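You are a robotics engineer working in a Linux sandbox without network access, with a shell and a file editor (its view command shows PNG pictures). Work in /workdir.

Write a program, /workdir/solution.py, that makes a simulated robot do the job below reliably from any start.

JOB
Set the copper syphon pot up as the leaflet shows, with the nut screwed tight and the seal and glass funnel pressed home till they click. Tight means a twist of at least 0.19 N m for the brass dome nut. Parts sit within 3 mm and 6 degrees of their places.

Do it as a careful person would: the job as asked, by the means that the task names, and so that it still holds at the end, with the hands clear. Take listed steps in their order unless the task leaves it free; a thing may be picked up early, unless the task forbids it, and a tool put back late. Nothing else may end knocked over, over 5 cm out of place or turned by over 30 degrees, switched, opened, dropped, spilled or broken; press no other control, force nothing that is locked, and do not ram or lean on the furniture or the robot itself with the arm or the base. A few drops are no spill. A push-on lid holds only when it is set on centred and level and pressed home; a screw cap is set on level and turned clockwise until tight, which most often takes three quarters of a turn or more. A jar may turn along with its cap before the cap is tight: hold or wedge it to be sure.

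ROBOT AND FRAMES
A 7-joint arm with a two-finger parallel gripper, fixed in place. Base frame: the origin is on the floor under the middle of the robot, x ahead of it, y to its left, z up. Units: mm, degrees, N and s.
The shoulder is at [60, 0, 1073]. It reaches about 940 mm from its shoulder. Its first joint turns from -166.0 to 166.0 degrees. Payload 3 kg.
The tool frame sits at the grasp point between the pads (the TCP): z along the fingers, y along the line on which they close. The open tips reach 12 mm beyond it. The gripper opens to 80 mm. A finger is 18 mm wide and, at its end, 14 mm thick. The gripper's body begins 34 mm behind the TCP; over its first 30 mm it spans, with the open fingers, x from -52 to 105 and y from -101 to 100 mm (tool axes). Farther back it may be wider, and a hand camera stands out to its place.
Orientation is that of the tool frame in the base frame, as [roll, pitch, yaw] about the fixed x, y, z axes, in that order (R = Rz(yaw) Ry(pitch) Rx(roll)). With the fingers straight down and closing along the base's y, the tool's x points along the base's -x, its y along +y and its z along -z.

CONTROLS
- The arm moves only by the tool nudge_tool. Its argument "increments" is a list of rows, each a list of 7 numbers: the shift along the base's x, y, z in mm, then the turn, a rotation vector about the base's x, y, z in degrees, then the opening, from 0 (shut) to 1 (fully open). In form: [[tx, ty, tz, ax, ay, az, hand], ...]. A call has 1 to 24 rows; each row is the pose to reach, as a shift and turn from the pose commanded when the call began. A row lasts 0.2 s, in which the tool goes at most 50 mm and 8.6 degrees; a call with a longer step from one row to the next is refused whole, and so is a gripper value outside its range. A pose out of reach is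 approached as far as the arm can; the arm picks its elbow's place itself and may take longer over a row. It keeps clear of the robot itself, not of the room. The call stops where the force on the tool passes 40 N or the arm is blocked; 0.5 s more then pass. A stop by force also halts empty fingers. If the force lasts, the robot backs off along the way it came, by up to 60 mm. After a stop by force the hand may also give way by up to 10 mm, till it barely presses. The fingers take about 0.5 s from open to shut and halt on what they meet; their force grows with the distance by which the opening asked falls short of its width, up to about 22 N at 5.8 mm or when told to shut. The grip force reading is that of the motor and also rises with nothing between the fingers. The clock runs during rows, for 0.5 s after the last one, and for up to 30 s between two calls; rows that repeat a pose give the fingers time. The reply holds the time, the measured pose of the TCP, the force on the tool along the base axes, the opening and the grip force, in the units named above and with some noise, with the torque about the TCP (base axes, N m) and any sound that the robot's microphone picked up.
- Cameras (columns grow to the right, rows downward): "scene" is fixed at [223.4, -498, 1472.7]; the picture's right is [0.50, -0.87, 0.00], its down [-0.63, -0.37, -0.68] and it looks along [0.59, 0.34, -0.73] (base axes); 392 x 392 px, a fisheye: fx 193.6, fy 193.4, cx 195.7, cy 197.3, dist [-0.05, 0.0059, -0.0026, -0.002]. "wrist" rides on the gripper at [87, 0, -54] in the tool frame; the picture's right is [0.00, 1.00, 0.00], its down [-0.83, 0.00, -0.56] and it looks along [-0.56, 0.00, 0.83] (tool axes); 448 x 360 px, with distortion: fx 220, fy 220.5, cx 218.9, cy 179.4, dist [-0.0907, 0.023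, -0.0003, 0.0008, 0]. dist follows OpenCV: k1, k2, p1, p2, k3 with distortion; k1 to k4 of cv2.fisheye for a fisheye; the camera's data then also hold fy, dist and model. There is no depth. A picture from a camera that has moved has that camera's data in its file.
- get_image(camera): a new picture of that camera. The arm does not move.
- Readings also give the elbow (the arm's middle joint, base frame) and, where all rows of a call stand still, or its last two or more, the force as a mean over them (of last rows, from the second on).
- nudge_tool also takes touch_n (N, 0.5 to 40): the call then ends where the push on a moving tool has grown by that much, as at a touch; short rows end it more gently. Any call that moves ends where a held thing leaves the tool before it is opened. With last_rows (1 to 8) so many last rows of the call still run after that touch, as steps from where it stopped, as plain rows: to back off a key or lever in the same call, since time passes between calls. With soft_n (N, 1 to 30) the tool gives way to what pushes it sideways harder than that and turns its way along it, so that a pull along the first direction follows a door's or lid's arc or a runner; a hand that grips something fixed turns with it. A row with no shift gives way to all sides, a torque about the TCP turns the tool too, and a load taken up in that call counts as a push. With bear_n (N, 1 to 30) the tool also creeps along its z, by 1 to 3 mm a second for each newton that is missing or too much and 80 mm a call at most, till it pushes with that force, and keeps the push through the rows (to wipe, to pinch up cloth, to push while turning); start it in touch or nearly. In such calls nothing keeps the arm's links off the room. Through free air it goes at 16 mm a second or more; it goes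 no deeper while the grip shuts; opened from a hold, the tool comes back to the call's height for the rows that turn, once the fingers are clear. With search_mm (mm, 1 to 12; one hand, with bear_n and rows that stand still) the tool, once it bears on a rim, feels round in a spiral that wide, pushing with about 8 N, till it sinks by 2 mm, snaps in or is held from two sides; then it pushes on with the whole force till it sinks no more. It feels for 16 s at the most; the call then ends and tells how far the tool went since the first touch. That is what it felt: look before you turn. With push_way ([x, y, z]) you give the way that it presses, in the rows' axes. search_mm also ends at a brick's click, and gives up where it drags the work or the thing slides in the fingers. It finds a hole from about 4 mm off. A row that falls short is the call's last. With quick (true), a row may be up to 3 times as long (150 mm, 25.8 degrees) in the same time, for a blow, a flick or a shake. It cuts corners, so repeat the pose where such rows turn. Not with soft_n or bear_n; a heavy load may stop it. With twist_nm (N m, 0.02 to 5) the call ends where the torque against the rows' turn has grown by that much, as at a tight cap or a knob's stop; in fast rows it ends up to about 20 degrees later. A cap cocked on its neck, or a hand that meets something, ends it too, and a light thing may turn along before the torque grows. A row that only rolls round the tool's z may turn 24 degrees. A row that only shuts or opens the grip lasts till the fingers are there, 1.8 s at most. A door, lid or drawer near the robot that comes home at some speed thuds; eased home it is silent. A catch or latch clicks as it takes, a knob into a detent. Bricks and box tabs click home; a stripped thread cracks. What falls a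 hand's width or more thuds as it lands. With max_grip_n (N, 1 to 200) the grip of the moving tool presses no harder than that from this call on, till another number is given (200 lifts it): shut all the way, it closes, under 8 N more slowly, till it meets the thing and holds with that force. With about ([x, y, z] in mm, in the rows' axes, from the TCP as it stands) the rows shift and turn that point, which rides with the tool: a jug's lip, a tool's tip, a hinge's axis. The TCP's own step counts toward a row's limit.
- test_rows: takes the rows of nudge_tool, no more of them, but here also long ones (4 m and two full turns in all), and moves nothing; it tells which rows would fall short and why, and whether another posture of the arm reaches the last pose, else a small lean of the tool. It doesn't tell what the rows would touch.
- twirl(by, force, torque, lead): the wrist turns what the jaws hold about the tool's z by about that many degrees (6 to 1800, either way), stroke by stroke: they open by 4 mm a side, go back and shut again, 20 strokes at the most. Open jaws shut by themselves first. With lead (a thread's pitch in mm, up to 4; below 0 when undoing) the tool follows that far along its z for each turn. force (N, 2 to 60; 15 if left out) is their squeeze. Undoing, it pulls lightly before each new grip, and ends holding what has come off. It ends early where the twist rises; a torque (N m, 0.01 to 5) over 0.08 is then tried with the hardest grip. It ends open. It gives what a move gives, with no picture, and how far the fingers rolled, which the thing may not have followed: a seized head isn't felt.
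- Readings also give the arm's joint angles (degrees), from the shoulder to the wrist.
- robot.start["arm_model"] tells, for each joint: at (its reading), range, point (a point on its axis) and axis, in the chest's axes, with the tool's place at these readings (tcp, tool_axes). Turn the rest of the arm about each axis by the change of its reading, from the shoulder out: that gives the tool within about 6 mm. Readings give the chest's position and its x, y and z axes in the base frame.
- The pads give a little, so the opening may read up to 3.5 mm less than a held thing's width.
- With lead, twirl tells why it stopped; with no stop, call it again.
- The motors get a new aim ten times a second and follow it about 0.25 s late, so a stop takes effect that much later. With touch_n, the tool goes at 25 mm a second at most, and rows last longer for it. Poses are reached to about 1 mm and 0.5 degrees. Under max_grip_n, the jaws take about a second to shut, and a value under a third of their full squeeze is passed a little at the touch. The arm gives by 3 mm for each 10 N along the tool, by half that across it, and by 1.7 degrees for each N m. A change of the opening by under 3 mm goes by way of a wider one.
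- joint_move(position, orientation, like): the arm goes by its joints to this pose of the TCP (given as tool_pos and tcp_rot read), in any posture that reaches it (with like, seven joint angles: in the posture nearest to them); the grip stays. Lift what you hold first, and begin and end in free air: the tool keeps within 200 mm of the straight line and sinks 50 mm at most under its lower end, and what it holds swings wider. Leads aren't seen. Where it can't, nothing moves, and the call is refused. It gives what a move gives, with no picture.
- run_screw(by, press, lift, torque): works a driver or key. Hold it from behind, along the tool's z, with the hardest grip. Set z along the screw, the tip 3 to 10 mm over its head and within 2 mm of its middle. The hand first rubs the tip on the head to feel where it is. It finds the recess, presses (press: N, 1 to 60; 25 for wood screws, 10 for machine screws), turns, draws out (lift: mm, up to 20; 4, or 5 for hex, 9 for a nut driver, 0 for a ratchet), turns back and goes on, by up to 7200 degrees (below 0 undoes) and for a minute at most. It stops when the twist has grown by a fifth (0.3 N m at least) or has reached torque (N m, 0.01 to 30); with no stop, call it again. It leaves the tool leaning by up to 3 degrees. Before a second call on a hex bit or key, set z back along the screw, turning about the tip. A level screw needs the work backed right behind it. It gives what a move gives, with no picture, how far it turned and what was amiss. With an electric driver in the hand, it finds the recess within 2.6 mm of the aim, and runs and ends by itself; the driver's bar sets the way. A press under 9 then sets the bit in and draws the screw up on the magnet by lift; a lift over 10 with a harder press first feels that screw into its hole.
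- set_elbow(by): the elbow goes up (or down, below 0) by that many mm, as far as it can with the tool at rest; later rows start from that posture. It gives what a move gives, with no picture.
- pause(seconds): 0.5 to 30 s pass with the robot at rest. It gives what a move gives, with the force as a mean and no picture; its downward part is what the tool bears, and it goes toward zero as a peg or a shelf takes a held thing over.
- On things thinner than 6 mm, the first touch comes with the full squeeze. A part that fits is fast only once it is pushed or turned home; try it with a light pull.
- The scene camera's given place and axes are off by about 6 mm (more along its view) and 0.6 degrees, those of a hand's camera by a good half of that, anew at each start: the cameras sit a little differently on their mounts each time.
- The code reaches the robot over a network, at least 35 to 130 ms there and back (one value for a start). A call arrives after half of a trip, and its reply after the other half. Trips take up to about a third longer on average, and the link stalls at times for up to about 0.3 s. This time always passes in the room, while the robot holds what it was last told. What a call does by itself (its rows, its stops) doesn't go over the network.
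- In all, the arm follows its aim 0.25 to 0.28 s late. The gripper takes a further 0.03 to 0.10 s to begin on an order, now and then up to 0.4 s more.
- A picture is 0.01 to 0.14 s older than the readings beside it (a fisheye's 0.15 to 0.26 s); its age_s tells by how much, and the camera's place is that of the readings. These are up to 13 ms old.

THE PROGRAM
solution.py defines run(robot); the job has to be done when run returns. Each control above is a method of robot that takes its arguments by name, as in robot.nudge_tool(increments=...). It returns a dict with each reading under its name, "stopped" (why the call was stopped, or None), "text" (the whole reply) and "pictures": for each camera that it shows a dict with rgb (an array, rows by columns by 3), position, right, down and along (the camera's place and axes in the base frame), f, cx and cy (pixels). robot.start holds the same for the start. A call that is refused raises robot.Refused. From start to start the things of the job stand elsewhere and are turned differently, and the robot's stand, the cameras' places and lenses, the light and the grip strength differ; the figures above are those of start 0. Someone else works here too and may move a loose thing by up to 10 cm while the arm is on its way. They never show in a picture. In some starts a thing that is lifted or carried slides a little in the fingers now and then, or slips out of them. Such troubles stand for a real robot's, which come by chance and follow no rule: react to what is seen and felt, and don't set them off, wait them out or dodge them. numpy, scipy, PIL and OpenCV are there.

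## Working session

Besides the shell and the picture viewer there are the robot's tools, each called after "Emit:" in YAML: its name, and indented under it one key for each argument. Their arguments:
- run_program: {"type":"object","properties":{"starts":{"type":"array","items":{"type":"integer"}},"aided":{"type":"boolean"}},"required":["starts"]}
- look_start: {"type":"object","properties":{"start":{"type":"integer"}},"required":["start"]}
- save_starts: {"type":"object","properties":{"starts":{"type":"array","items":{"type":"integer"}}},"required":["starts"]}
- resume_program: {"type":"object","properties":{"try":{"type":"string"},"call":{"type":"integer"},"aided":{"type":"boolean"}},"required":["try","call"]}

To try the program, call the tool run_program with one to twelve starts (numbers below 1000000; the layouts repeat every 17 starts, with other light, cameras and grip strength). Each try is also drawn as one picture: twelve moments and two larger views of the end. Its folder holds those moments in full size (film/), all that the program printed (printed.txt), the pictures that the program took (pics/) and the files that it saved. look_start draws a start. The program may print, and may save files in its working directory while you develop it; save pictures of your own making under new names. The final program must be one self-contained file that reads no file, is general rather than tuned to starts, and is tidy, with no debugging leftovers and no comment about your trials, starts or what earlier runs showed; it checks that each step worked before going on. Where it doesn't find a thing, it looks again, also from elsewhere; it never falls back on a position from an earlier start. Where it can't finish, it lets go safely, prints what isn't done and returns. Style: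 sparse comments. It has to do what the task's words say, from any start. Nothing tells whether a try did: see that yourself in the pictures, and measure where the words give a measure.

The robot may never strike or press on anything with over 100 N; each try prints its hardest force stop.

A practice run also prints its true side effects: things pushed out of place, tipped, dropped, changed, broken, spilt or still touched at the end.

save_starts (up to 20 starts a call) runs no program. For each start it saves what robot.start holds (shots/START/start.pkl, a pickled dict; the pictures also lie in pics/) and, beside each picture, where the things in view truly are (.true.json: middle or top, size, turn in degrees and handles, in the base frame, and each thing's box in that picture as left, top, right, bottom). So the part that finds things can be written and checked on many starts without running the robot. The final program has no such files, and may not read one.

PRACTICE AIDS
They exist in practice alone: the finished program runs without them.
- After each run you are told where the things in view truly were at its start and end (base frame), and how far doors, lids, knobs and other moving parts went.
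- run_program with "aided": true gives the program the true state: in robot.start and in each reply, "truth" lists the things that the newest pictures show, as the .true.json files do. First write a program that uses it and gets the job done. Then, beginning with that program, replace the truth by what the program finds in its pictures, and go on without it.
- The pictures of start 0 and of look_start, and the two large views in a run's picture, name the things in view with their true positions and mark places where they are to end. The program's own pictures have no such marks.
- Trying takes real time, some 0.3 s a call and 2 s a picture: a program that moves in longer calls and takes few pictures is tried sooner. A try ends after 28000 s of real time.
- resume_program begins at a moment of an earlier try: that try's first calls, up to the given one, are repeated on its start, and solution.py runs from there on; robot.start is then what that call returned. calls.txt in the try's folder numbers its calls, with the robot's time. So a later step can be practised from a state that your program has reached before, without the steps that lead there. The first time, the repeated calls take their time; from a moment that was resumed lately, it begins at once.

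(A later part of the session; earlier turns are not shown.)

```bash
cd /workdir && cat src/10_geometry* src/20_parts*
```

```text
"""Assembles the copper syphon pot in the order of its leaflet.

Parts are found by matching the edges of their shapes to hand-camera pictures.
Poses are 4 x 4 matrices in the base frame; units are mm, degrees and N.
"""
import functools
import itertools

import cv2
import numpy as np
from scipy.optimize import least_squares
from scipy.spatial.transform import Rotation

UP = np.array([0.0, 0.0, 1.0])


# ---------------------------------------------------------------- geometry

def norm(v):
    return np.linalg.norm(v, axis=-1)


def unit(v):
    v = np.asarray(v, float)
    return v / np.maximum(norm(v), 1e-9)[..., None]


def turn(x=0.0, y=0.0, z=0.0):
    return Rotation.from_rotvec([x, y, z], degrees=True).as_matrix()


def rotvec(R):
    return Rotation.from_matrix(R).as_rotvec(degrees=True)


def pose(p=(0, 0, 0), R=None):
    T = np.eye(4)
    T[:3, 3] = p
    if R is not None:
        T[:3, :3] = R
    return T


def inv(T):
    return pose(-T[:3, :3].T @ T[:3, 3], T[:3, :3].T)


def apply(T, points):
    return np.asarray(points, float) @ T[:3, :3].T + T[:3, 3]


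def shifted(T, d):
    return pose(T[:3, 3] + d, T[:3, :3])


def raised(T, height):
    return shifted(T, UP * height)


def blend(A, B, s):
    R = turn(*(s * rotvec(B[:3, :3] @ A[:3, :3].T))) @ A[:3, :3]
    return pose(A[:3, 3] + s * (B[:3, 3] - A[:3, 3]), R)


def apart(A, B):
    return norm(A[:3, 3] - B[:3, 3]), norm(rotvec(A[:3, :3] @ B[:3, :3].T))


def heading(v):
    return np.degrees(np.arctan2(v[1], v[0]))


def wrap(angle, period=360.0):
    return (angle + period / 2) % period - period / 2


def tilt(T):
    return np.degrees(np.arccos(np.clip(T[2, 2], -1, 1)))


def arc(x, y, r, start, end, n):
    a = np.radians(np.linspace(start, end, n))
    return list(zip(x + r * np.cos(a), y + r * np.sin(a)))


def rounded(x, y, r):
    corners = ((x - r, y - r), (r - x, y - r), (r - x, r - y), (x - r, r - y))
    return [p for k, c in enumerate(corners) for p in arc(*c, r, 90 * k, 90 * k + 90, 6)]


def square(x, y, half):
    return [(x - half, y - half), (x + half, y - half), (x + half, y + half), (x - half, y + half)]


def subdivide(lengths, step):
    """Evenly spaced samples on several stretches: the stretch of each and the fraction along it."""
    count = np.maximum(1, np.round(np.asarray(lengths) / step).astype(int))
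    index = np.repeat(np.arange(len(count)), count)
    return index, (np.arange(len(index)) - (np.cumsum(count) - count)[index] + 0.5) / count[index]


class Outline:
    """Closed plane loops, with the material on their left, and their signed distance."""
    RES = 4

    def __init__(self, loops):
        loops = [np.array(loop, float) for loop in loops]
        self.a = np.vstack(loops)
        self.d = np.vstack([np.roll(loop, -1, 0) - loop for loop in loops])
        self.n = unit(self.d[:, ::-1] * [1, -1])
        self.n_before = np.vstack([unit((loop - np.roll(loop, 1, 0))[:, ::-1] * [1, -1]) for loop in loops])
        self.crease = (self.n * self.n_before).sum(1) < 0.8
        self.lo, self.hi = self.a.min(0) - 12, self.a.max(0) + 12
        solid = np.zeros((np.ceil((self.hi - self.lo) * self.RES).astype(int) + 2)[::-1], np.uint8)
        cv2.fillPoly(solid, [np.round((loop - self.lo) * self.RES * 16).astype(np.int32) for loop in loops], 1, shift=4)
        outside, inside = (cv2.distanceTransform(m, cv2.DIST_L2, 5) for m in (1 - solid, solid))
        self.table = (outside - np.maximum(inside - 1, 0)) / self.RES

    def distance(self, a, b):
        ca, cb = np.clip(a, self.lo[0], self.hi[0]), np.clip(b, self.lo[1], self.hi[1])
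        d = self.table[((cb - self.lo[1]) * self.RES + 0.5).astype(int), ((ca - self.lo[0]) * self.RES + 0.5).astype(int)]
        return d + 0.8 * np.hypot(a - ca, b - cb)


class Lathe:
    """A solid of revolution about an upright axis, from its (radius, height) section."""

    def __init__(self, section, at=(0, 0), glass=False):
        self.at, self.glass = np.array([*at, 0.0]), glass
        self.outline = Outline([section])
        mirrored = [(-r, z) for r, z in section[-2:0:-1]] if section[0][0] == 0 else []
        self.section = Outline([list(section) + mirrored])
        r, z = self.outline.a.T
        self.box = self.at + [[-r.max(), -r.max(), z.min()], [r.max(), r.max(), z.max()]]

    def distance(self, P):
        return self.section.distance(np.hypot(P[:, 0] - self.at[0], P[:, 1] - self.at[1]), P[:, 2])

    def place(self, rz, angle):
        return self.at + np.c_[rz[:, 0] * np.cos(angle), rz[:, 0] * np.sin(angle), rz[:, 1]]

    def skin(self, step):
        o = self.outline
        k, s = subdivide(norm(o.d), step)
        rz = np.vstack([o.a[k] + s[:, None] * o.d[k], o.a])
        k, s = subdivide(2 * np.pi * rz[:, 0], step)
        return self.place(rz[k], 2 * np.pi * s)

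    def edges(self, eye, step):
        o, e = self.outline, eye - self.at
        reach, bearing = np.hypot(e[0], e[1]) + 1e-6, np.arctan2(e[1], e[0])
        k, s = subdivide(2 * np.pi * o.a[:, 0], step)
        angle = 2 * np.pi * s
        sight = np.c_[reach * np.cos(angle - bearing), np.full(len(k), e[2])] - o.a[k]
        front, before = (sight * o.n[k]).sum(1) > 0, (sight * o.n_before[k]).sum(1) > 0
        keep = ((front != before) | (o.crease[k] & front)) & (o.a[k, 0] > 0)
        angle = angle[keep]
        points = [self.place(o.a[k[keep]], angle)]
        tangents = [np.c_[-np.sin(angle), np.cos(angle), 0 * angle]]
        k, s = subdivide(norm(o.d), step)
        rz = o.a[k] + s[:, None] * o.d[k]
        cosine = (rz[:, 0] - o.n[k, 1] * (e[2] - rz[:, 1]) / (o.n[k, 0] + 1e-9)) / reach
        keep = (abs(cosine) < 1) & (o.n[k, 0] > 0)
        for side in (1, -1):
            angle = bearing + side * np.arccos(cosine[keep])
            points.append(self.place(rz[keep], angle))
            tangents.append(self.place(unit(o.d[k[keep]]), angle) - self.at)
        return np.vstack(points), np.vstack(tangents)


class Prism:
    """Plane loops drawn out from one height to another."""
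    glass = False

    def __init__(self, loops, low, high, axes=(0, 1, 2)):
        self.outline, self.low, self.high = Outline(loops), low, high
        self.frame = np.eye(3)[list(axes)]
        self.box = np.c_[[self.outline.a.min(0), self.outline.a.max(0)], [low, high]] @ self.frame

    def distance(self, P):
        a, b, c = (P @ self.frame.T).T
        flat, high = self.outline.distance(a, b), np.maximum(self.low - c, c - self.high)
        return np.hypot(np.maximum(flat, 0), np.maximum(high, 0)) + np.minimum(np.maximum(flat, high), 0)

    def skin(self, step):
        o = self.outline
        k, s = subdivide(norm(o.d), step)
        rim = np.vstack([o.a[k] + s[:, None] * o.d[k], o.a])
        grid = np.mgrid[o.lo[0]:o.hi[0]:step, o.lo[1]:o.hi[1]:step].reshape(2, -1).T
        face = grid[o.distance(*grid.T) < 0]
        levels = np.linspace(self.low, self.high, int((self.high - self.low) / step) + 2)
        layers = [(rim, z) for z in levels] + [(face, self.low), (face, self.high)]
        return np.vstack([np.c_[p, np.full(len(p), z)] for p, z in layers]) @ self.frame

    def edges(self, eye, step):
        o, e = self.outline, self.frame @ eye
        k, s = subdivide(norm(o.d), step)
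        rim, along = o.a[k] + s[:, None] * o.d[k], np.c_[unit(o.d[k]), 0 * s]
        facing = ((e[:2] - rim) * o.n[k]).sum(1) > 0
        points, tangents = [], []
        for z, open_face in ((self.low, e[2] < self.low), (self.high, e[2] > self.high)):
            keep = facing | open_face
            points.append(np.c_[rim[keep], np.full(keep.sum(), z)])
            tangents.append(along[keep])
        front, before = ((e[:2] - o.a) * o.n).sum(1) > 0, ((e[:2] - o.a) * o.n_before).sum(1) > 0
        corners = o.a[(front != before) | (o.crease & front)]
        k, s = subdivide(np.full(len(corners), self.high - self.low), step)
        points.append(np.c_[corners[k], self.low + s * (self.high - self.low)])
        tangents.append(np.tile(UP, (len(k), 1)))
        return np.vstack(points) @ self.frame, np.vstack(tangents) @ self.frame


class Shape:
    """A rigid body made of lathes and prisms, with its origin at the middle of its foot."""

    def __init__(self, *solids):
        self.solids = solids
        corners = np.vstack([s.box for s in solids])
        self.lo, self.hi = corners.min(0), corners.max(0)
        self.middle, self.radius = (self.lo + self.hi) / 2, norm(self.hi - self.lo) / 2
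        self.round = all(isinstance(s, Lathe) for s in solids)
        skin = np.vstack([s.skin(7) for s in solids])
        self.skin = skin[self.distance(skin) > -1]

    def distance(self, P, opaque=False):
        d = np.full(len(P), 1e3)
        for solid in self.solids:
            if not (opaque and solid.glass):
                d = np.minimum(d, solid.distance(P))
        return d

    @functools.lru_cache(None)
    def lying(self, slant, yaw):
        """The pose in which it rests on the level z = 0, tipped toward yaw, with its middle over the origin."""
        R = turn(z=yaw) @ turn(y=slant)
        height = (self.solids[0].outline.a @ [abs(R[2, 0]), -R[2, 2]]).max() if slant else 0
        return pose((*-(R @ self.middle)[:2], height), R)

    def hides(self, P, eye, margin):
        """Which points are behind this body, as seen from the eye."""
        way, far = unit(eye - P), norm(eye - P)
        slabs = (np.array([self.lo - 2, self.hi + 2])[:, None] - P) / (way + 1e-9)
        t, end = np.maximum(slabs.min(0).max(1), 1.0), np.minimum(slabs.max(0).min(1), far)
        hidden, live = np.zeros(len(P), bool), np.flatnonzero(t < end)
        while len(live):
            d = self.distance(P[live] + t[live, None] * way[live], opaque=True)
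            hidden[live[d < margin]] = True
            t[live] += np.maximum(d, 1.5)
            live = live[(d >= margin) & (t[live] < end[live])]
        return hidden

    def edges(self, eye, step):
        P, D = (np.vstack(part) for part in zip(*(s.edges(eye, step) for s in self.solids)))
        keep = ~self.hides(P, eye, -0.3)
        return P[keep], D[keep]


# ---------------------------------------------------------------- the parts

TABLE_HEIGHT = 750.0
POST, HEARTH, TUBE = (-58, 0), (18, 0), (68, 36)
PLINTH, BOARD_TOP = 18.0, 20.0
FORK_OUTLINE = (arc(0, 0, 13.8, 40, 320, 15) + arc(76, 0, 32.8, 195.8, 318, 12) + [(93, -21)]
                + arc(76, 0, 23.8, -62, -298, 20) + [(93, 21)] + arc(76, 0, 32.8, 42, 164.2, 12))
PADDLE = [(-4.5, 84), (4.5, 84), (11, 104), (11, 132), (8, 138.5), (3, 140), (-3, 140), (-8, 138.5), (-11, 132), (-11, 104)]
POST_SOLID = Lathe([(0, 18), (15.5, 18), (15.5, 21), (10, 26), (8.2, 44), (11.6, 75), (12.4, 105), (12, 134), (8.1, 168),
                    (8.1, 187), (12.8, 187), (12.8, 190), (0, 190)], POST)
CRADLE_SOLID = Lathe([(8, 20), (13.5, 20), (13.5, 120), (8, 120)], (-40, 20))

SHAPES = {
    "stand": Shape(
        Prism([rounded(87.5, 57.3, 23), arc(*HEARTH, 29.6, 360, 10, 36)], 4, PLINTH),
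        Lathe([(0, 4), (31, 4), (31, 13), (0, 13)], HEARTH),
        POST_SOLID,
        Prism([square(*POST, 6)], 190, 198.5),
        Lathe([(0, 198), (3.9, 198), (3.9, 208), (2.9, 209.2), (0, 209.2)], POST),
        Lathe([(7, 18), (9.3, 18), (9.3, 60), (7, 60)], TUBE)),
    "board": Shape(Prism([rounded(115, 56, 8)], 0, BOARD_TOP), CRADLE_SOLID),
    "burner": Shape(Lathe([(0, 0), (26.8, 0), (28, 1.2), (28, 24), (24.4, 24), (24.4, 29), (23.4, 31.4), (18.2, 33.8),
                           (13.2, 34.6), (13.2, 38.2), (8.6, 38.2), (7.5, 36.5), (7.5, 18), (0, 18)])),
    "wick holder": Shape(Lathe([(0, 0), (6.5, 0), (6.5, 14), (11, 14), (11, 24.1), (5.4, 24.1), (5.4, 33.7), (3.7, 33.7),
                                (3.7, 38.5), (0, 38.5)])),
    "snuffer": Shape(Lathe([(0, 19), (7.4, 19), (7.4, 0), (9.9, 0), (9.9, 18), (8.8, 20.2), (6.7, 22), (3, 22.8), (0, 23)])),
    "windscreen": Shape(Lathe([(25.4, 0), (28.1, 0), (28.1, 54), (25.4, 54)])),
    "fork arm": Shape(Prism([FORK_OUTLINE, square(0, 0, 6.5)[::-1]], 0, 8.9)),
    "nut": Shape(Lathe([(0, 12), (4.8, 12), (4.8, 0), (10.7, 0), (13, 2.4), (13, 14.5), (12.1, 16.9), (9.3, 20.2), (4.6, 21.9),
                        (0, 22)])),
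    "globe": Shape(
        Lathe([(0, 0)] + arc(0, 39, 39.8, -75, 62, 14) + [(18.3, 93), (0, 93)], glass=True),
        Lathe([(16.8, 93.5), (22.2, 93.5), (22.2, 100.5), (27.8, 100.5), (27.8, 112), (16.8, 112)])),
    "seal": Shape(Lathe([(7.6, 0), (13.7, 0), (16, 11), (20.7, 11), (20.7, 20.1), (9.6, 20.1), (7.6, 17.8)])),
    "funnel": Shape(
        Lathe([(0, 0), (6.7, 0), (6.7, 98), (0, 98)], glass=True),
        Lathe([(0, 98), (12.8, 98), (12.8, 107), (0, 107)]),
        Lathe([(7, 107), (12, 107), (22, 110), (30, 116), (34, 124), (35.9, 135), (35.9, 209.3), (34, 209.3), (33.6, 134),
               (32, 125), (27.5, 118.5), (21, 113), (7, 109)], glass=True),
        Lathe(np.add(rounded(1.3, 1.65, 0.9), (35, 209.3)))),
    "filter": Shape(Lathe([(0, 0), (3, 0), (3, 16.5), (18.7, 16.5), (18.7, 19), (2.4, 21), (2.4, 81.3), (6.7, 81.3), (6.7, 93),
                           (5.2, 95), (0, 95)])),
    "lid": Shape(Lathe([(0, 0), (31, 0), (31, 7.3), (37.4, 7.3), (37.4, 9.8), (25.2, 13.1), (10, 15), (4.8, 16), (4.8, 17.6),
                        (8.3, 17.6), (8.3, 27.3), (0, 27.3)])),
    "stirrer": Shape(Lathe([(0, 0), (5, 0), (5, 85), (0, 85)]), Prism([PADDLE], -2, 2, axes=(0, 2, 1))),
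}
ON_BOARD = {"wick holder": (-14, -34, 6), "globe": (60, -12, 12), "funnel": (-40, 20, 22), "filter": (-92, -28, 5),
            "stirrer": (14, 36, 3)}
ON_TABLE = ["windscreen", "burner", "lid", "fork arm", "seal", "nut", "snuffer"]
# The slants at which a loose part can lie, each with the greatest slant from which it settles there.
RESTS = {"windscreen": {0: 32, 90: 180}, "burner": {0: 45, 90: 100, 146: 150, 180: 180}, "lid": {0: 75, 149: 152, 180: 180},
         "fork arm": {0: 180}, "seal": {0: 33, 58: 75, 90: 100, 180: 180}, "nut": {0: 30, 90: 102, 180: 180},
         "snuffer": {0: 24, 90: 104, 180: 180}}
COPPER = (0.53, -0.56)  # logarithms of red and of blue over green
TINTS = {"burner": COPPER, "lid": COPPER, "fork arm": COPPER, "windscreen": (0.3, -0.3), "seal": (0.85, -0.25),
         "nut": (0.29, -0.8), "snuffer": (0.11, -0.11)}
```

```bash
cd /workdir && cat src/30_* src/35_* src/40_* src/50_*
```

```text
# ---------------------------------------------------------------- vision

FINGER = [(0, 12), (0, -6), (6, -8), (12, -20), (0, -26), (0, -36), (26, -36), (26, -23), (14, -4), (14, 12)]


def sample(image, uv):
    flat = uv.reshape(-1, 2).astype(np.float32)
    rows = -(-len(flat) // 4096)
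    grid = np.zeros((rows * 4096, 2), np.float32) if rows > 1 else np.zeros((max(1, len(flat)), 2), np.float32)
    grid[:len(flat)] = flat
    values = cv2.remap(image, grid.reshape(max(rows, 1), -1, 2), None, cv2.INTER_LINEAR)
    return values.reshape(len(grid), -1)[:len(flat)].reshape(*uv.shape[:-1], -1 if len(flat) else 3)


class View:
    """One hand-camera picture with its edge fields and the pose it was taken from."""

    def __init__(self, picture, tool, width, mount):
        self.rgb, self.tool, self.width = np.asarray(picture["rgb"]), tool, width
        self.focal = np.array([picture["f"], picture.get("fy", picture["f"])])
        self.centre = np.array([picture["cx"], picture["cy"]])
        self.dist = np.array(picture["dist"], float)
        self.image = cv2.GaussianBlur(self.rgb.astype(np.float32), (0, 0), 0.6)
        gx, gy = (cv2.Scharr(self.image, -1, *d, scale=1 / 32) for d in ((1, 0), (0, 1)))
        tensor = 0
        for weights in ((0.58, 0.58, 0.58), (1.4, -1.4, 0), (0.6, 0.6, -1.2)):
            x, y = gx @ np.float32(weights), gy @ np.float32(weights)
            tensor = tensor + np.dstack([x * x - y * y, 2 * x * y, x * x + y * y])
        self.floor = (2.5 + 0.045 * cv2.GaussianBlur(self.image.mean(2), (0, 0), 6)) ** 2
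        self.tensor = tensor / self.floor[..., None]
        self.remount(mount)

    def remount(self, mount):
        self.camera = self.tool @ mount
        self.eye = self.camera[:3, 3]
        self.free = np.ones(self.rgb.shape[:2], np.uint8)
        for side, k in itertools.product((1, -1), ((0, 1, 2, 8, 9), (2, 3, 7, 8), (3, 4, 5, 6, 7))):
            corners = [(x, side * (self.width / 2 + FINGER[i][0]), FINGER[i][1]) for i in k for x in (-10, 10)]
            cv2.fillConvexPoly(self.free, cv2.convexHull(self.project(apply(self.tool, corners)).round().astype(np.int32)), 0)
        self.free[int(self.project(apply(self.tool, [(20, -50, -36)]))[0, 1]):] = 0
        self.free = cv2.erode(self.free, np.ones((5, 5), np.uint8), borderValue=0)
        field = self.tensor[..., :2] / (self.tensor[..., 2:] + 1)
        self.field = np.dstack([field, np.ones_like(self.floor)]) * self.free[..., None]

    def project(self, points):
        c = (points - self.eye) @ self.camera[:3, :3]
        depth = np.maximum(c[..., 2], 1e-3)
        x, y = np.clip(c[..., 0] / depth, -3, 3), np.clip(c[..., 1] / depth, -3, 3)
        k1, k2, p1, p2 = self.dist[:4]
        r2 = x * x + y * y
        gain = 1 + r2 * (k1 + r2 * k2)
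        u = x * gain + 2 * p1 * x * y + p2 * (r2 + 2 * x * x)
        v = y * gain + 2 * p2 * x * y + p1 * (r2 + 2 * y * y)
        return np.stack([u, v], -1) * self.focal + self.centre

    def rays(self, uv):
        """Unit rays in the camera's own axes."""
        K = np.array([[self.focal[0], 0, self.centre[0]], [0, self.focal[1], self.centre[1]], [0, 0, 1]])
        flat = cv2.undistortPointsIter(np.array(uv, float).reshape(-1, 1, 2), K, self.dist, None, None, (3, 30, 1e-9))
        return unit(np.c_[flat[:, 0], np.ones(len(flat))])

    def sees(self, points):
        return sample(self.field, self.project(points))[..., 2] > 0.99

    def outline(self, shape, T, others=(), spacing=2.5):
        """The body's unhidden edge points, with their normals in the picture."""
        step = max(0.8, spacing * norm(apply(T, shape.middle) - self.eye) / self.focal[0])
        P, D = shape.edges(apply(inv(T), self.eye), step)
        P, D = apply(T, P), D @ T[:3, :3].T
        for other, place in others:
            back = inv(place)
            keep = ~other.hides(apply(back, P), apply(back, self.eye), 0.3)
            P, D = P[keep], D[keep]
        return self.with_normals(P, D)

    def with_normals(self, P, D):
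        along = self.project(P + 0.1 * D) - self.project(P)
        keep = norm(along) > 0.025 * self.focal[0] / norm(P - self.eye)
        return P[keep], unit(along[keep])[:, ::-1] * [1, -1]

    def nearest_edges(self, P, normals, reach):
        """For each point, the offset in pixels to the picture's edge along its normal, and a weight."""
        steps = np.arange(-reach - 0.5, reach + 0.6, 0.5)
        t = sample(self.tensor, self.project(P)[:, None] + steps[:, None] * normals[:, None])
        x, y = normals.T[:, :, None]
        aligned = t[..., 0] * (x * x - y * y) + t[..., 1] * 2 * x * y
        power = np.sqrt(np.maximum(aligned + t[..., 2], 0) / 2)
        before, here, after = power[:, :-2], power[:, 1:-1], power[:, 2:]
        merit = (np.maximum(aligned, 0) / (t[..., 2] + 1))[:, 1:-1] * ((here >= before) & (here > after))
        best = (merit * (1 + here) ** 0.3 * np.exp(-(steps[1:-1] / reach) ** 2)).argmax(1)
        at = np.arange(len(P)), best
        fine = 0.25 * (after[at] - before[at]) / np.maximum(2 * here[at] - before[at] - after[at], 1e-6)
        return steps[1:-1][best] + np.clip(fine, -0.25, 0.25), merit[at]


def freedom(shift, turns, R=np.eye(3)):
    """Columns are the moves (shift, turn) that a fit may make, each as large as its likely error."""
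    spread = np.array([*shift, *turns], float)
    return (np.kron(np.eye(2), R) * spread)[:, spread > 0]


def moved(T, move, pivot):
    R = turn(*move[3:])
    return pose(pivot + move[:3] + R @ (T[:3, 3] - pivot), R @ T[:3, :3])


def slopes(view, P, normals, pivot):
    """How far each edge point moves along its normal for each mm and degree of the body's motion."""
    uv = view.project(P)
    g = np.stack([((view.project(P + 0.05 * e) - uv) * normals).sum(1) / 0.05 for e in np.eye(3)], 1)
    return np.c_[g, np.radians(np.cross(P - pivot, g))]


def refine(shape, T, views, moves, others=(), pivot=None, reaches=(3, 2.5, 2, 1.5, 1.5)):
    """Fits a pose to the edges; returns it with the share of the edges that match."""
    prior, pivot = T, shape.middle if pivot is None else pivot
    for reach in reaches:
        centre, J, r, w, unseen = apply(T, pivot), [], [], [], 0
        for view in views:
            P, normals = view.outline(shape, T, others)
            keep = view.sees(P)
            unseen += (~keep).sum() / len(views)
            if keep.sum() > 4:
                offset, weight = view.nearest_edges(P[keep], normals[keep], reach)
                J.append(slopes(view, P[keep], normals[keep], centre) @ moves)
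                r.append(offset)
                w.append(weight)
        if not J:
            return T, 0.0
        J, r, w = np.vstack(J), np.concatenate(r), np.concatenate(w)
        gone = np.linalg.pinv(moves) @ np.r_[centre - apply(prior, pivot), rotvec(T[:3, :3] @ prior[:3, :3].T)]
        x = np.zeros(len(gone))
        for scale in (reach, reach / 2, reach / 3, reach / 3):
            weight = 0.5 * w / (1 + ((r - J @ x) / scale) ** 2)
            x = np.linalg.solve((J.T * weight) @ J + np.eye(len(x)), (J.T * weight) @ r - gone)
        T = moved(T, moves @ x, centre)
    return T, (np.minimum(1, 2 * w) * np.exp(-(r - J @ x) ** 2)).sum() / (len(r) + 0.2 * unseen + 5)


def scan(shape, views, centre, reach, step, attitudes, vacant, count):
    """The poses on a level grid at which the shape's edges agree best with the pictures."""
    block = np.r_[np.mgrid[-5:6, -5:6].reshape(2, -1), np.zeros((1, 121))].T * step
    n = max(0, int(np.ceil(reach / step / 11 - 0.5)))
    cells = centre + np.r_[np.mgrid[-n:n + 1, -n:n + 1].reshape(2, -1), np.zeros((1, (2 * n + 1) ** 2))].T * 11 * step
    cells = cells[norm(cells - centre) < reach + 7 * step]
    cells = cells[vacant((cells[:, None] + block).reshape(-1, 3)).reshape(len(cells), -1).any(1)]
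    if not len(cells):
        return []
    (sums, counts), outlines = np.zeros((2, len(cells), len(attitudes), len(block))), {}
    for view in views:
        far = norm(centre - view.eye)
        field = cv2.GaussianBlur(view.field, (0, 0), 0.3 + 0.35 * step * view.focal[0] / far)
        for i in np.flatnonzero(view.sees(cells[:, None] + block).any(1)):
            for k, T in enumerate(attitudes):
                eye = apply(inv(T), view.eye - cells[i]) - shape.middle
                key = (*np.round(5 * unit(eye)), round(2 * np.log(norm(eye))))
                if key not in outlines:
                    P, D = shape.edges(shape.middle + unit(key[:3]) * np.exp(key[3] / 2), shape.radius / 12)
                    some = np.linspace(0, len(P) - 1, min(len(P), 90)).astype(int)
                    outlines[key] = P[some], D[some]
                P, D = outlines[key]
                P, normals = view.with_normals(cells[i] + apply(T, P), D @ T[:3, :3].T)
                f, (x, y) = sample(field, view.project(P + block[:, None])), normals.T
                sums[i, k] += (f[..., 0] @ (x * x - y * y) + f[..., 1] @ (2 * x * y)) / max(len(P), 1)
                counts[i, k] += f[..., 2].sum(1) / max(len(P), 1)
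    merit = sums / (counts + 0.25 * len(views))
    spots, spins, merit = (cells[:, None] + block).reshape(-1, 3), merit.argmax(1).ravel(), merit.max(1).ravel()
    merit[(norm(spots - centre) > reach + step) | ~vacant(spots)] = 0
    found = []
    while len(found) < count and merit.max() > 0:
        best = merit.argmax()
        found.append(shifted(attitudes[spins[best]], spots[best]))
        merit[norm(spots - spots[best]) < 2.5 * step] = 0
    return found


def tint(shape, T, views):
    points = apply(T, shape.middle + (shape.skin - shape.middle) * (0.7 if shape.round else 1))
    colours = np.vstack([sample(view.image, view.project(points))[view.sees(points)] for view in views]) + 4
    return np.median(np.log(colours[:, [0, 2]] / colours[:, [1]]), 0) if len(colours) else np.zeros(2)


# ---------------------------------------------------------------- the camera's true seat

FINGER_EDGES = np.array([
    [(9, 12.7, 9.25), (9, 0, 8.9)], [(9, 9.3, -5.9), (9, 9.15, 6.7)], [(9, 14.3, -6.1), (9, 14.2, 6.7)],
    [(-9, 8, -5.9), (-9, 1.6, -5.7)], [(9, 7.7, -6.05), (9, 0.1, -6)], [(9, 26.5, -22.3), (9, 17.1, -8.5)],
    [(9, 18.1, -21.9), (9, 9.7, -9)], [(-7.5, 8.55, -5.75), (7, 7.5, -6.7)], [(-9, 15.7, -21.5), (-9, 8.9, -8.4)]])


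def landmarks(view):
    gray = cv2.resize(cv2.cvtColor(view.rgb, cv2.COLOR_RGB2GRAY), None, fx=2, fy=2, interpolation=cv2.INTER_CUBIC)
    mask = cv2.resize(cv2.erode(view.free, np.ones((7, 7), np.uint8)), None, fx=2, fy=2)
    points, marks = cv2.SIFT_create(contrastThreshold=0.015, enable_precise_upscale=True).detectAndCompute(gray, mask)
    return (view.rays([(np.array(p.pt) - 0.5) / 2 for p in points]), marks) if len(points) > 8 else None


def finger_misses(view, reach):
    """Rows of how the fingers' edges miss those in the picture: slopes for a move of the camera, then the offset."""
    edges = FINGER_EDGES + [0, view.width / 2, 0]
    start, end = apply(view.tool, np.vstack([edges, edges * [1, -1, 1]])).swapaxes(0, 1)
    k, s = subdivide(norm(end - start), 1.0)
    P, normals = view.with_normals(start[k] + s[:, None] * (end - start)[k], unit(end - start)[k])
    offset, weight = view.nearest_edges(P, normals, reach)
    return np.c_[slopes(view, P, normals, view.eye) @ np.kron(np.eye(2), view.camera[:3, :3]), offset][weight > 0.5]


def calibrate(views, mount):
    """The mount with which rays to the same landmark meet and the fingers show where they are."""
    found = [(k, marks) for k, marks in enumerate(map(landmarks, views)) if marks]
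    pairs = [(i, j, *rays_i[best.queryIdx], *rays_j[best.trainIdx])
             for (i, (rays_i, marks_i)), (j, (rays_j, marks_j)) in itertools.combinations(found, 2)
             for best, second in cv2.BFMatcher().knnMatch(marks_i, marks_j, k=2) if best.distance < 0.72 * second.distance]
    if len(pairs) < 100:
        raise Trouble("too little is seen to check the camera")
    pairs, tools = np.array(pairs), np.array([view.tool for view in views])

    def misses(x, pairs, fingers):
        cameras = tools @ mount @ pose(x[:3], turn(*x[3:]))
        A, B = cameras[pairs[:, 0].astype(int)], cameras[pairs[:, 1].astype(int)]
        a, b = np.einsum("nij,nj->ni", A[:, :3, :3], pairs[:, 2:5]), np.einsum("nij,nj->ni", B[:, :3, :3], pairs[:, 5:])
        across_a, across_b = np.cross(B[:, :3, 3] - A[:, :3, 3], a), np.cross(B[:, :3, 3] - A[:, :3, 3], b)
        rays = views[0].focal[0] * (across_a * b).sum(1) / np.hypot(norm(across_a), norm(across_b))
        return np.r_[rays, fingers @ np.r_[x, 1]]

    none = np.zeros((0, 7))
    for scale, reach in ((3, 0), (1, 0), (1, 4), (0.5, 2.5), (0.3, 1.5)):
        near = pairs[abs(misses(np.zeros(6), pairs, none)) < 4 * scale]
        fingers = np.vstack([finger_misses(view, reach) for view in views]) if reach else none
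        x = least_squares(misses, np.zeros(6), args=(near, fingers), loss="cauchy", f_scale=scale).x
        mount = mount @ pose(x[:3], turn(*x[3:]))
        for view in views:
            view.remount(mount)
    return mount

# ---------------------------------------------------------------- the robot's body

PALM = [(20, -34), (-20, -34), (-21, -50), (-31, -92), (-31, -100), (-20, -126), (20, -126), (31, -100), (31, -92), (21, -50)]
HAND_SKIN = Shape(
    Prism([PALM], -102, 102, axes=(0, 2, 1)),
    Prism([[(-53, -40), (-53, -92), (-20, -92), (-20, -40)]], -21, 21, axes=(0, 2, 1)),
    Prism([[(99, -45), (74, -61), (90, -84), (114, -68)]], -21, 21, axes=(0, 2, 1)),
    Prism([[(90, -66), (28, -94), (28, -106), (90, -80)]], -8, 8, axes=(0, 2, 1)),
    Prism([[(-32, -90), (32, -90), (32, 0), (-32, 0)]], -170, -122),
    Lathe([(0, -200), (48, -200), (48, -118), (0, -118)])).skin
PALM_SKIN = HAND_SKIN[(abs(HAND_SKIN[:, 1]) < 40) & (HAND_SKIN[:, 2] > -65)]
FINGER_SKIN = Prism([FINGER[::-1]], -9.5, 9.5, axes=(1, 2, 0)).skin(4)


def aim(yaw, lean=0.0):
    """Hand orientation whose camera faces along yaw; a positive lean tips the fingers that way."""
    return turn(z=yaw) @ turn(y=-lean) @ np.diag([-1.0, 1.0, -1.0])


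def facing(T):
    """The hand's yaw, unwound so that the last joint stays within its range."""
    outward = heading(T[:2, 3]) + 45
    return outward + wrap(heading(T[:3, 1]) - 90 - outward)


def stride(A, B, step, degrees=5.0, eased=False):
    """Poses from A (left out) to B."""
    spin = facing(B) - facing(A)
    spin = wrap(spin) if abs(spin) > 320 else spin
    unspun = pose(B[:3, 3], turn(z=-spin) @ B[:3, :3])
    distance, angle = apart(A, unspun)
    count = max(distance / step, np.hypot(spin, angle) / degrees, 1e-3)
    shares = np.linspace(0, 1, int(np.ceil(count * 1.5 if eased else count)) + 1)[1:]
    poses = []
    for s in shares ** 2 * (3 - 2 * shares) if eased else shares:
        T = blend(A, unspun, s)
        poses.append(pose(T[:3, 3], turn(z=s * spin) @ T[:3, :3]))
    return poses


def backed(T, distance):
    return shifted(T, -distance * T[:3, 2])


def finger_points(width):
    finger = FINGER_SKIN + [0, width / 2, 0]
    return np.vstack([finger, finger * [1, -1, 1]])


def headroom(T):
    """The height of a level that the hand and wrist only just clear."""
    return T[2, 3] + min((HAND_SKIN @ T[2, :3]).min() - 3, (FINGER_SKIN @ T[2, :3]).min() - 0.6, -207 * T[2, 2] - 130)


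class Chain:
    """The arm's kinematics."""
    GIRTH = np.array([35, 35, 50, 55, 52, 42, 35, 57, 57, 70])

    def __init__(self, start):
        model, chest = start["arm_model"], pose(start["chest position"], np.array(start["chest axes"]).T)
        self.zero, self.range = np.array(model["at"]), np.array(model["range"])
        self.points, self.axes = apply(chest, model["point"]), unit(model["axis"]) @ chest[:3, :3].T
        self.tool = chest @ pose(model["tcp"], Rotation.from_matrix(np.array(model["tool_axes"]).T).as_matrix())
        self.shoulder = self.points[0]

    def forward(self, q):
        R, t, points, axes = np.eye(3), np.zeros(3), [], []
        for point, axis, angle in zip(self.points, self.axes, np.radians(q - self.zero)):
            points.append(R @ point + t)
            axes.append(R @ axis)
            R = R @ cv2.Rodrigues(axis * angle)[0]
            t = points[-1] - R @ point
        return pose(t, R) @ self.tool, np.array(points), np.array(axes)

    def solve(self, T, q, rounds=6):
        """The joint angles for T that lie nearest to q, or None."""
        for _ in range(rounds):
            X, points, axes = self.forward(q)
            miss = np.r_[T[:3, 3] - X[:3, 3], 200 * np.radians(rotvec(T[:3, :3] @ X[:3, :3].T))]
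            if norm(miss) < 0.7:
                return q
            J = np.vstack([np.cross(axes, X[:3, 3] - points).T, 200 * axes.T])
            change = np.degrees(J.T @ np.linalg.solve(J @ J.T + 30 * np.eye(6), miss))
            q = q + change * min(1, 20 / abs(change).max())
        return None

    def slack(self, q):
        return min((q - self.range[:, 0]).min(), (self.range[:, 1] - q).min(), q[3] - 40, abs(q[5]) - 5)

    def postures(self, T):
        """Elbow-up postures that reach T, the easiest first."""
        found, outward = [], heading(T[:3, 3] - self.shoulder)
        for elbow, forearm in itertools.product((0, 30, -30, 55, -55), (0, 130, -130)):
            roll = wrap(outward - facing(T) - forearm + 45) - 45
            q = self.solve(T, np.array([outward - 0.85 * elbow, 40, elbow, 90, forearm, 45, roll]), 30)
            if q is not None:
                q[4], q[6] = wrap(q[4]), wrap(q[6] + 45) - 45
                if self.slack(q) > 4:
                    found.append(q)
        return sorted(found, key=lambda q: abs(q[2]) + 0.3 * abs(q[4]))

    def links(self, q):
        """Centres of the balls, of radii GIRTH, that stand for the wrist and forearm."""
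        T, points, axes = self.forward(q)
        wrist, along, across, roll = points[5], axes[4], axes[5], apply(T, (0, 0, -207))
        offsets = ((0, 0), (0, 80), (60, 80), (130, 75), (210, 0), (280, 0))
        return np.array([roll, roll - 35 * T[:3, 2], (roll + wrist) / 2,
                         *(wrist - a * along + b * across for a, b in offsets), points[3]])

    def stretch(self, T):
        """How far the wrist is from the shoulder with the tool at T."""
        d = apply(T, (0, 0, -207)) - self.shoulder
        along = d @ T[:3, 2]
        return np.hypot(np.sqrt(d @ d - along ** 2) - 88, along)


# ---------------------------------------------------------------- moving the arm

class Failure(Exception):
    """The job cannot go on."""


class Trouble(Failure):
    """A step did not go as it should, and may be tried again."""


class Slipped(Failure):
    """The hand lost what it held."""


class Arm:
    def __init__(self, robot):
        self.robot, self.chain = robot, Chain(robot.start)
        self.holding, self.clicks = False, 0
        self.note(robot.start)
        self.opening = self.width
        camera = robot.start["pictures"]["wrist"]
        axes = Rotation.from_matrix(np.array([camera["right"], camera["down"], camera["along"]]).T)
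        self.mount = inv(self.tool) @ pose(camera["position"], axes.as_matrix())

    def note(self, reply):
        self.reply, self.stopped = reply, reply["stopped"] or ""
        self.tool = pose(reply["tool_pos"], Rotation.from_euler("xyz", reply["tcp_rot"], degrees=True).as_matrix())
        self.width, self.joints = reply["width"], np.array(reply["joint angles"])
        self.force = np.array(reply.get("mean force", reply["wrist_force"]))
        sounds = str(reply.get("heard"))
        self.clicks += sounds.count("snap") + sounds.count("click") - sounds.count("pop")
        if self.holding and (self.width < 1.5 or "left the tool" in self.stopped):
            self.holding = False
            raise Slipped("it slipped out of the fingers")

    def call(self, control, **arguments):
        try:
            self.note(getattr(self.robot, control)(**arguments))
        except self.robot.Refused as refusal:
            raise Trouble(f"the robot refused a move: {refusal}") from refusal

    def rows(self, poses):
        hand = float(np.clip(self.opening / 80, 0, 1))
        return [[*(T[:3, 3] - self.tool[:3, 3]).tolist(), *rotvec(T[:3, :3] @ self.tool[:3, :3].T).tolist(), hand]
                for T in poses]

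    def nudge(self, poses, **options):
        self.call("nudge_tool", increments=self.rows(poses), **options)

    def go(self, *stops, step=45.0, **options):
        poses = [T for A, B in zip((self.tool, *stops), stops) for T in stride(A, B, step, 7.5, eased=True)]
        for k in range(0, len(poses), 22):
            self.nudge(poses[k:k + 22], **options)
            if self.stopped:
                raise Trouble("the arm was stopped: " + self.stopped)
        distance, angle = apart(self.tool, stops[-1])
        if distance > 8 or angle > 4:
            raise Trouble("the arm fell short")

    def swing(self, q):
        """Changes posture in short legs, so that the hand's way is known."""
        for leg in np.linspace(self.joints, q, int(abs(q - self.joints).max() / 50) + 2)[1:]:
            T = self.chain.forward(leg)[0]
            angles = Rotation.from_matrix(T[:3, :3]).as_euler("xyz", degrees=True)
            self.call("joint_move", position=T[:3, 3].tolist(), orientation=angles.tolist(), like=leg.tolist())

    def settle(self, T, within=0.45):
        for _ in range(4):
            miss = T[:3, 3] - self.tool[:3, 3]
            if norm(miss[:2]) < within and abs(miss[2]) < 1.5 * within and apart(T, self.tool)[1] < 0.4:
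                break
            goal = shifted(T, -miss * min(0.4, 0.35 / max(norm(miss), 0.1)))  # Small moves overshoot.
            self.nudge(stride(self.tool, goal, 5, 2) + [goal])

    def feel(self, T, force, step=2.0):
        """Moves toward T till something pushes back; tells whether it did."""
        while norm(T[:3, 3] - self.tool[:3, 3]) > 1.5:
            poses = stride(self.tool, T, step)
            self.nudge(poses[:24], touch_n=force)
            if self.stopped or len(poses) <= 24:
                break
        return bool(self.stopped)

    def bear(self, force, **options):
        self.nudge([self.tool] * 8, bear_n=force, push_way=[0, 0, -1], **options)

    def ease(self):
        for _ in range(5):
            if self.force[2] < 1.5:
                break
            self.nudge([raised(self.tool, self.force[2] / 3)] * 3)

    def roll(self, degrees, count, opening=None, **options):
        """Turns about the upright; the last row may set a new opening."""
        rows = self.rows([pose(self.tool[:3, 3], turn(z=degrees * (k + 1) / count) @ self.tool[:3, :3]) for k in range(count)])
        if opening:
            self.opening, rows[-1][6] = opening, opening / 80
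        self.call("nudge_tool", increments=rows, **options)

    def grip(self, opening, **options):
        self.opening = opening
        self.nudge([self.tool] * 3, **options)

    def weigh(self):
        self.call("pause", seconds=0.8)
        return self.force

    def look(self):
        self.weigh()
        picture = self.robot.get_image(camera="wrist")["pictures"]["wrist"]
        return View(picture, self.tool, self.width, self.mount)
```

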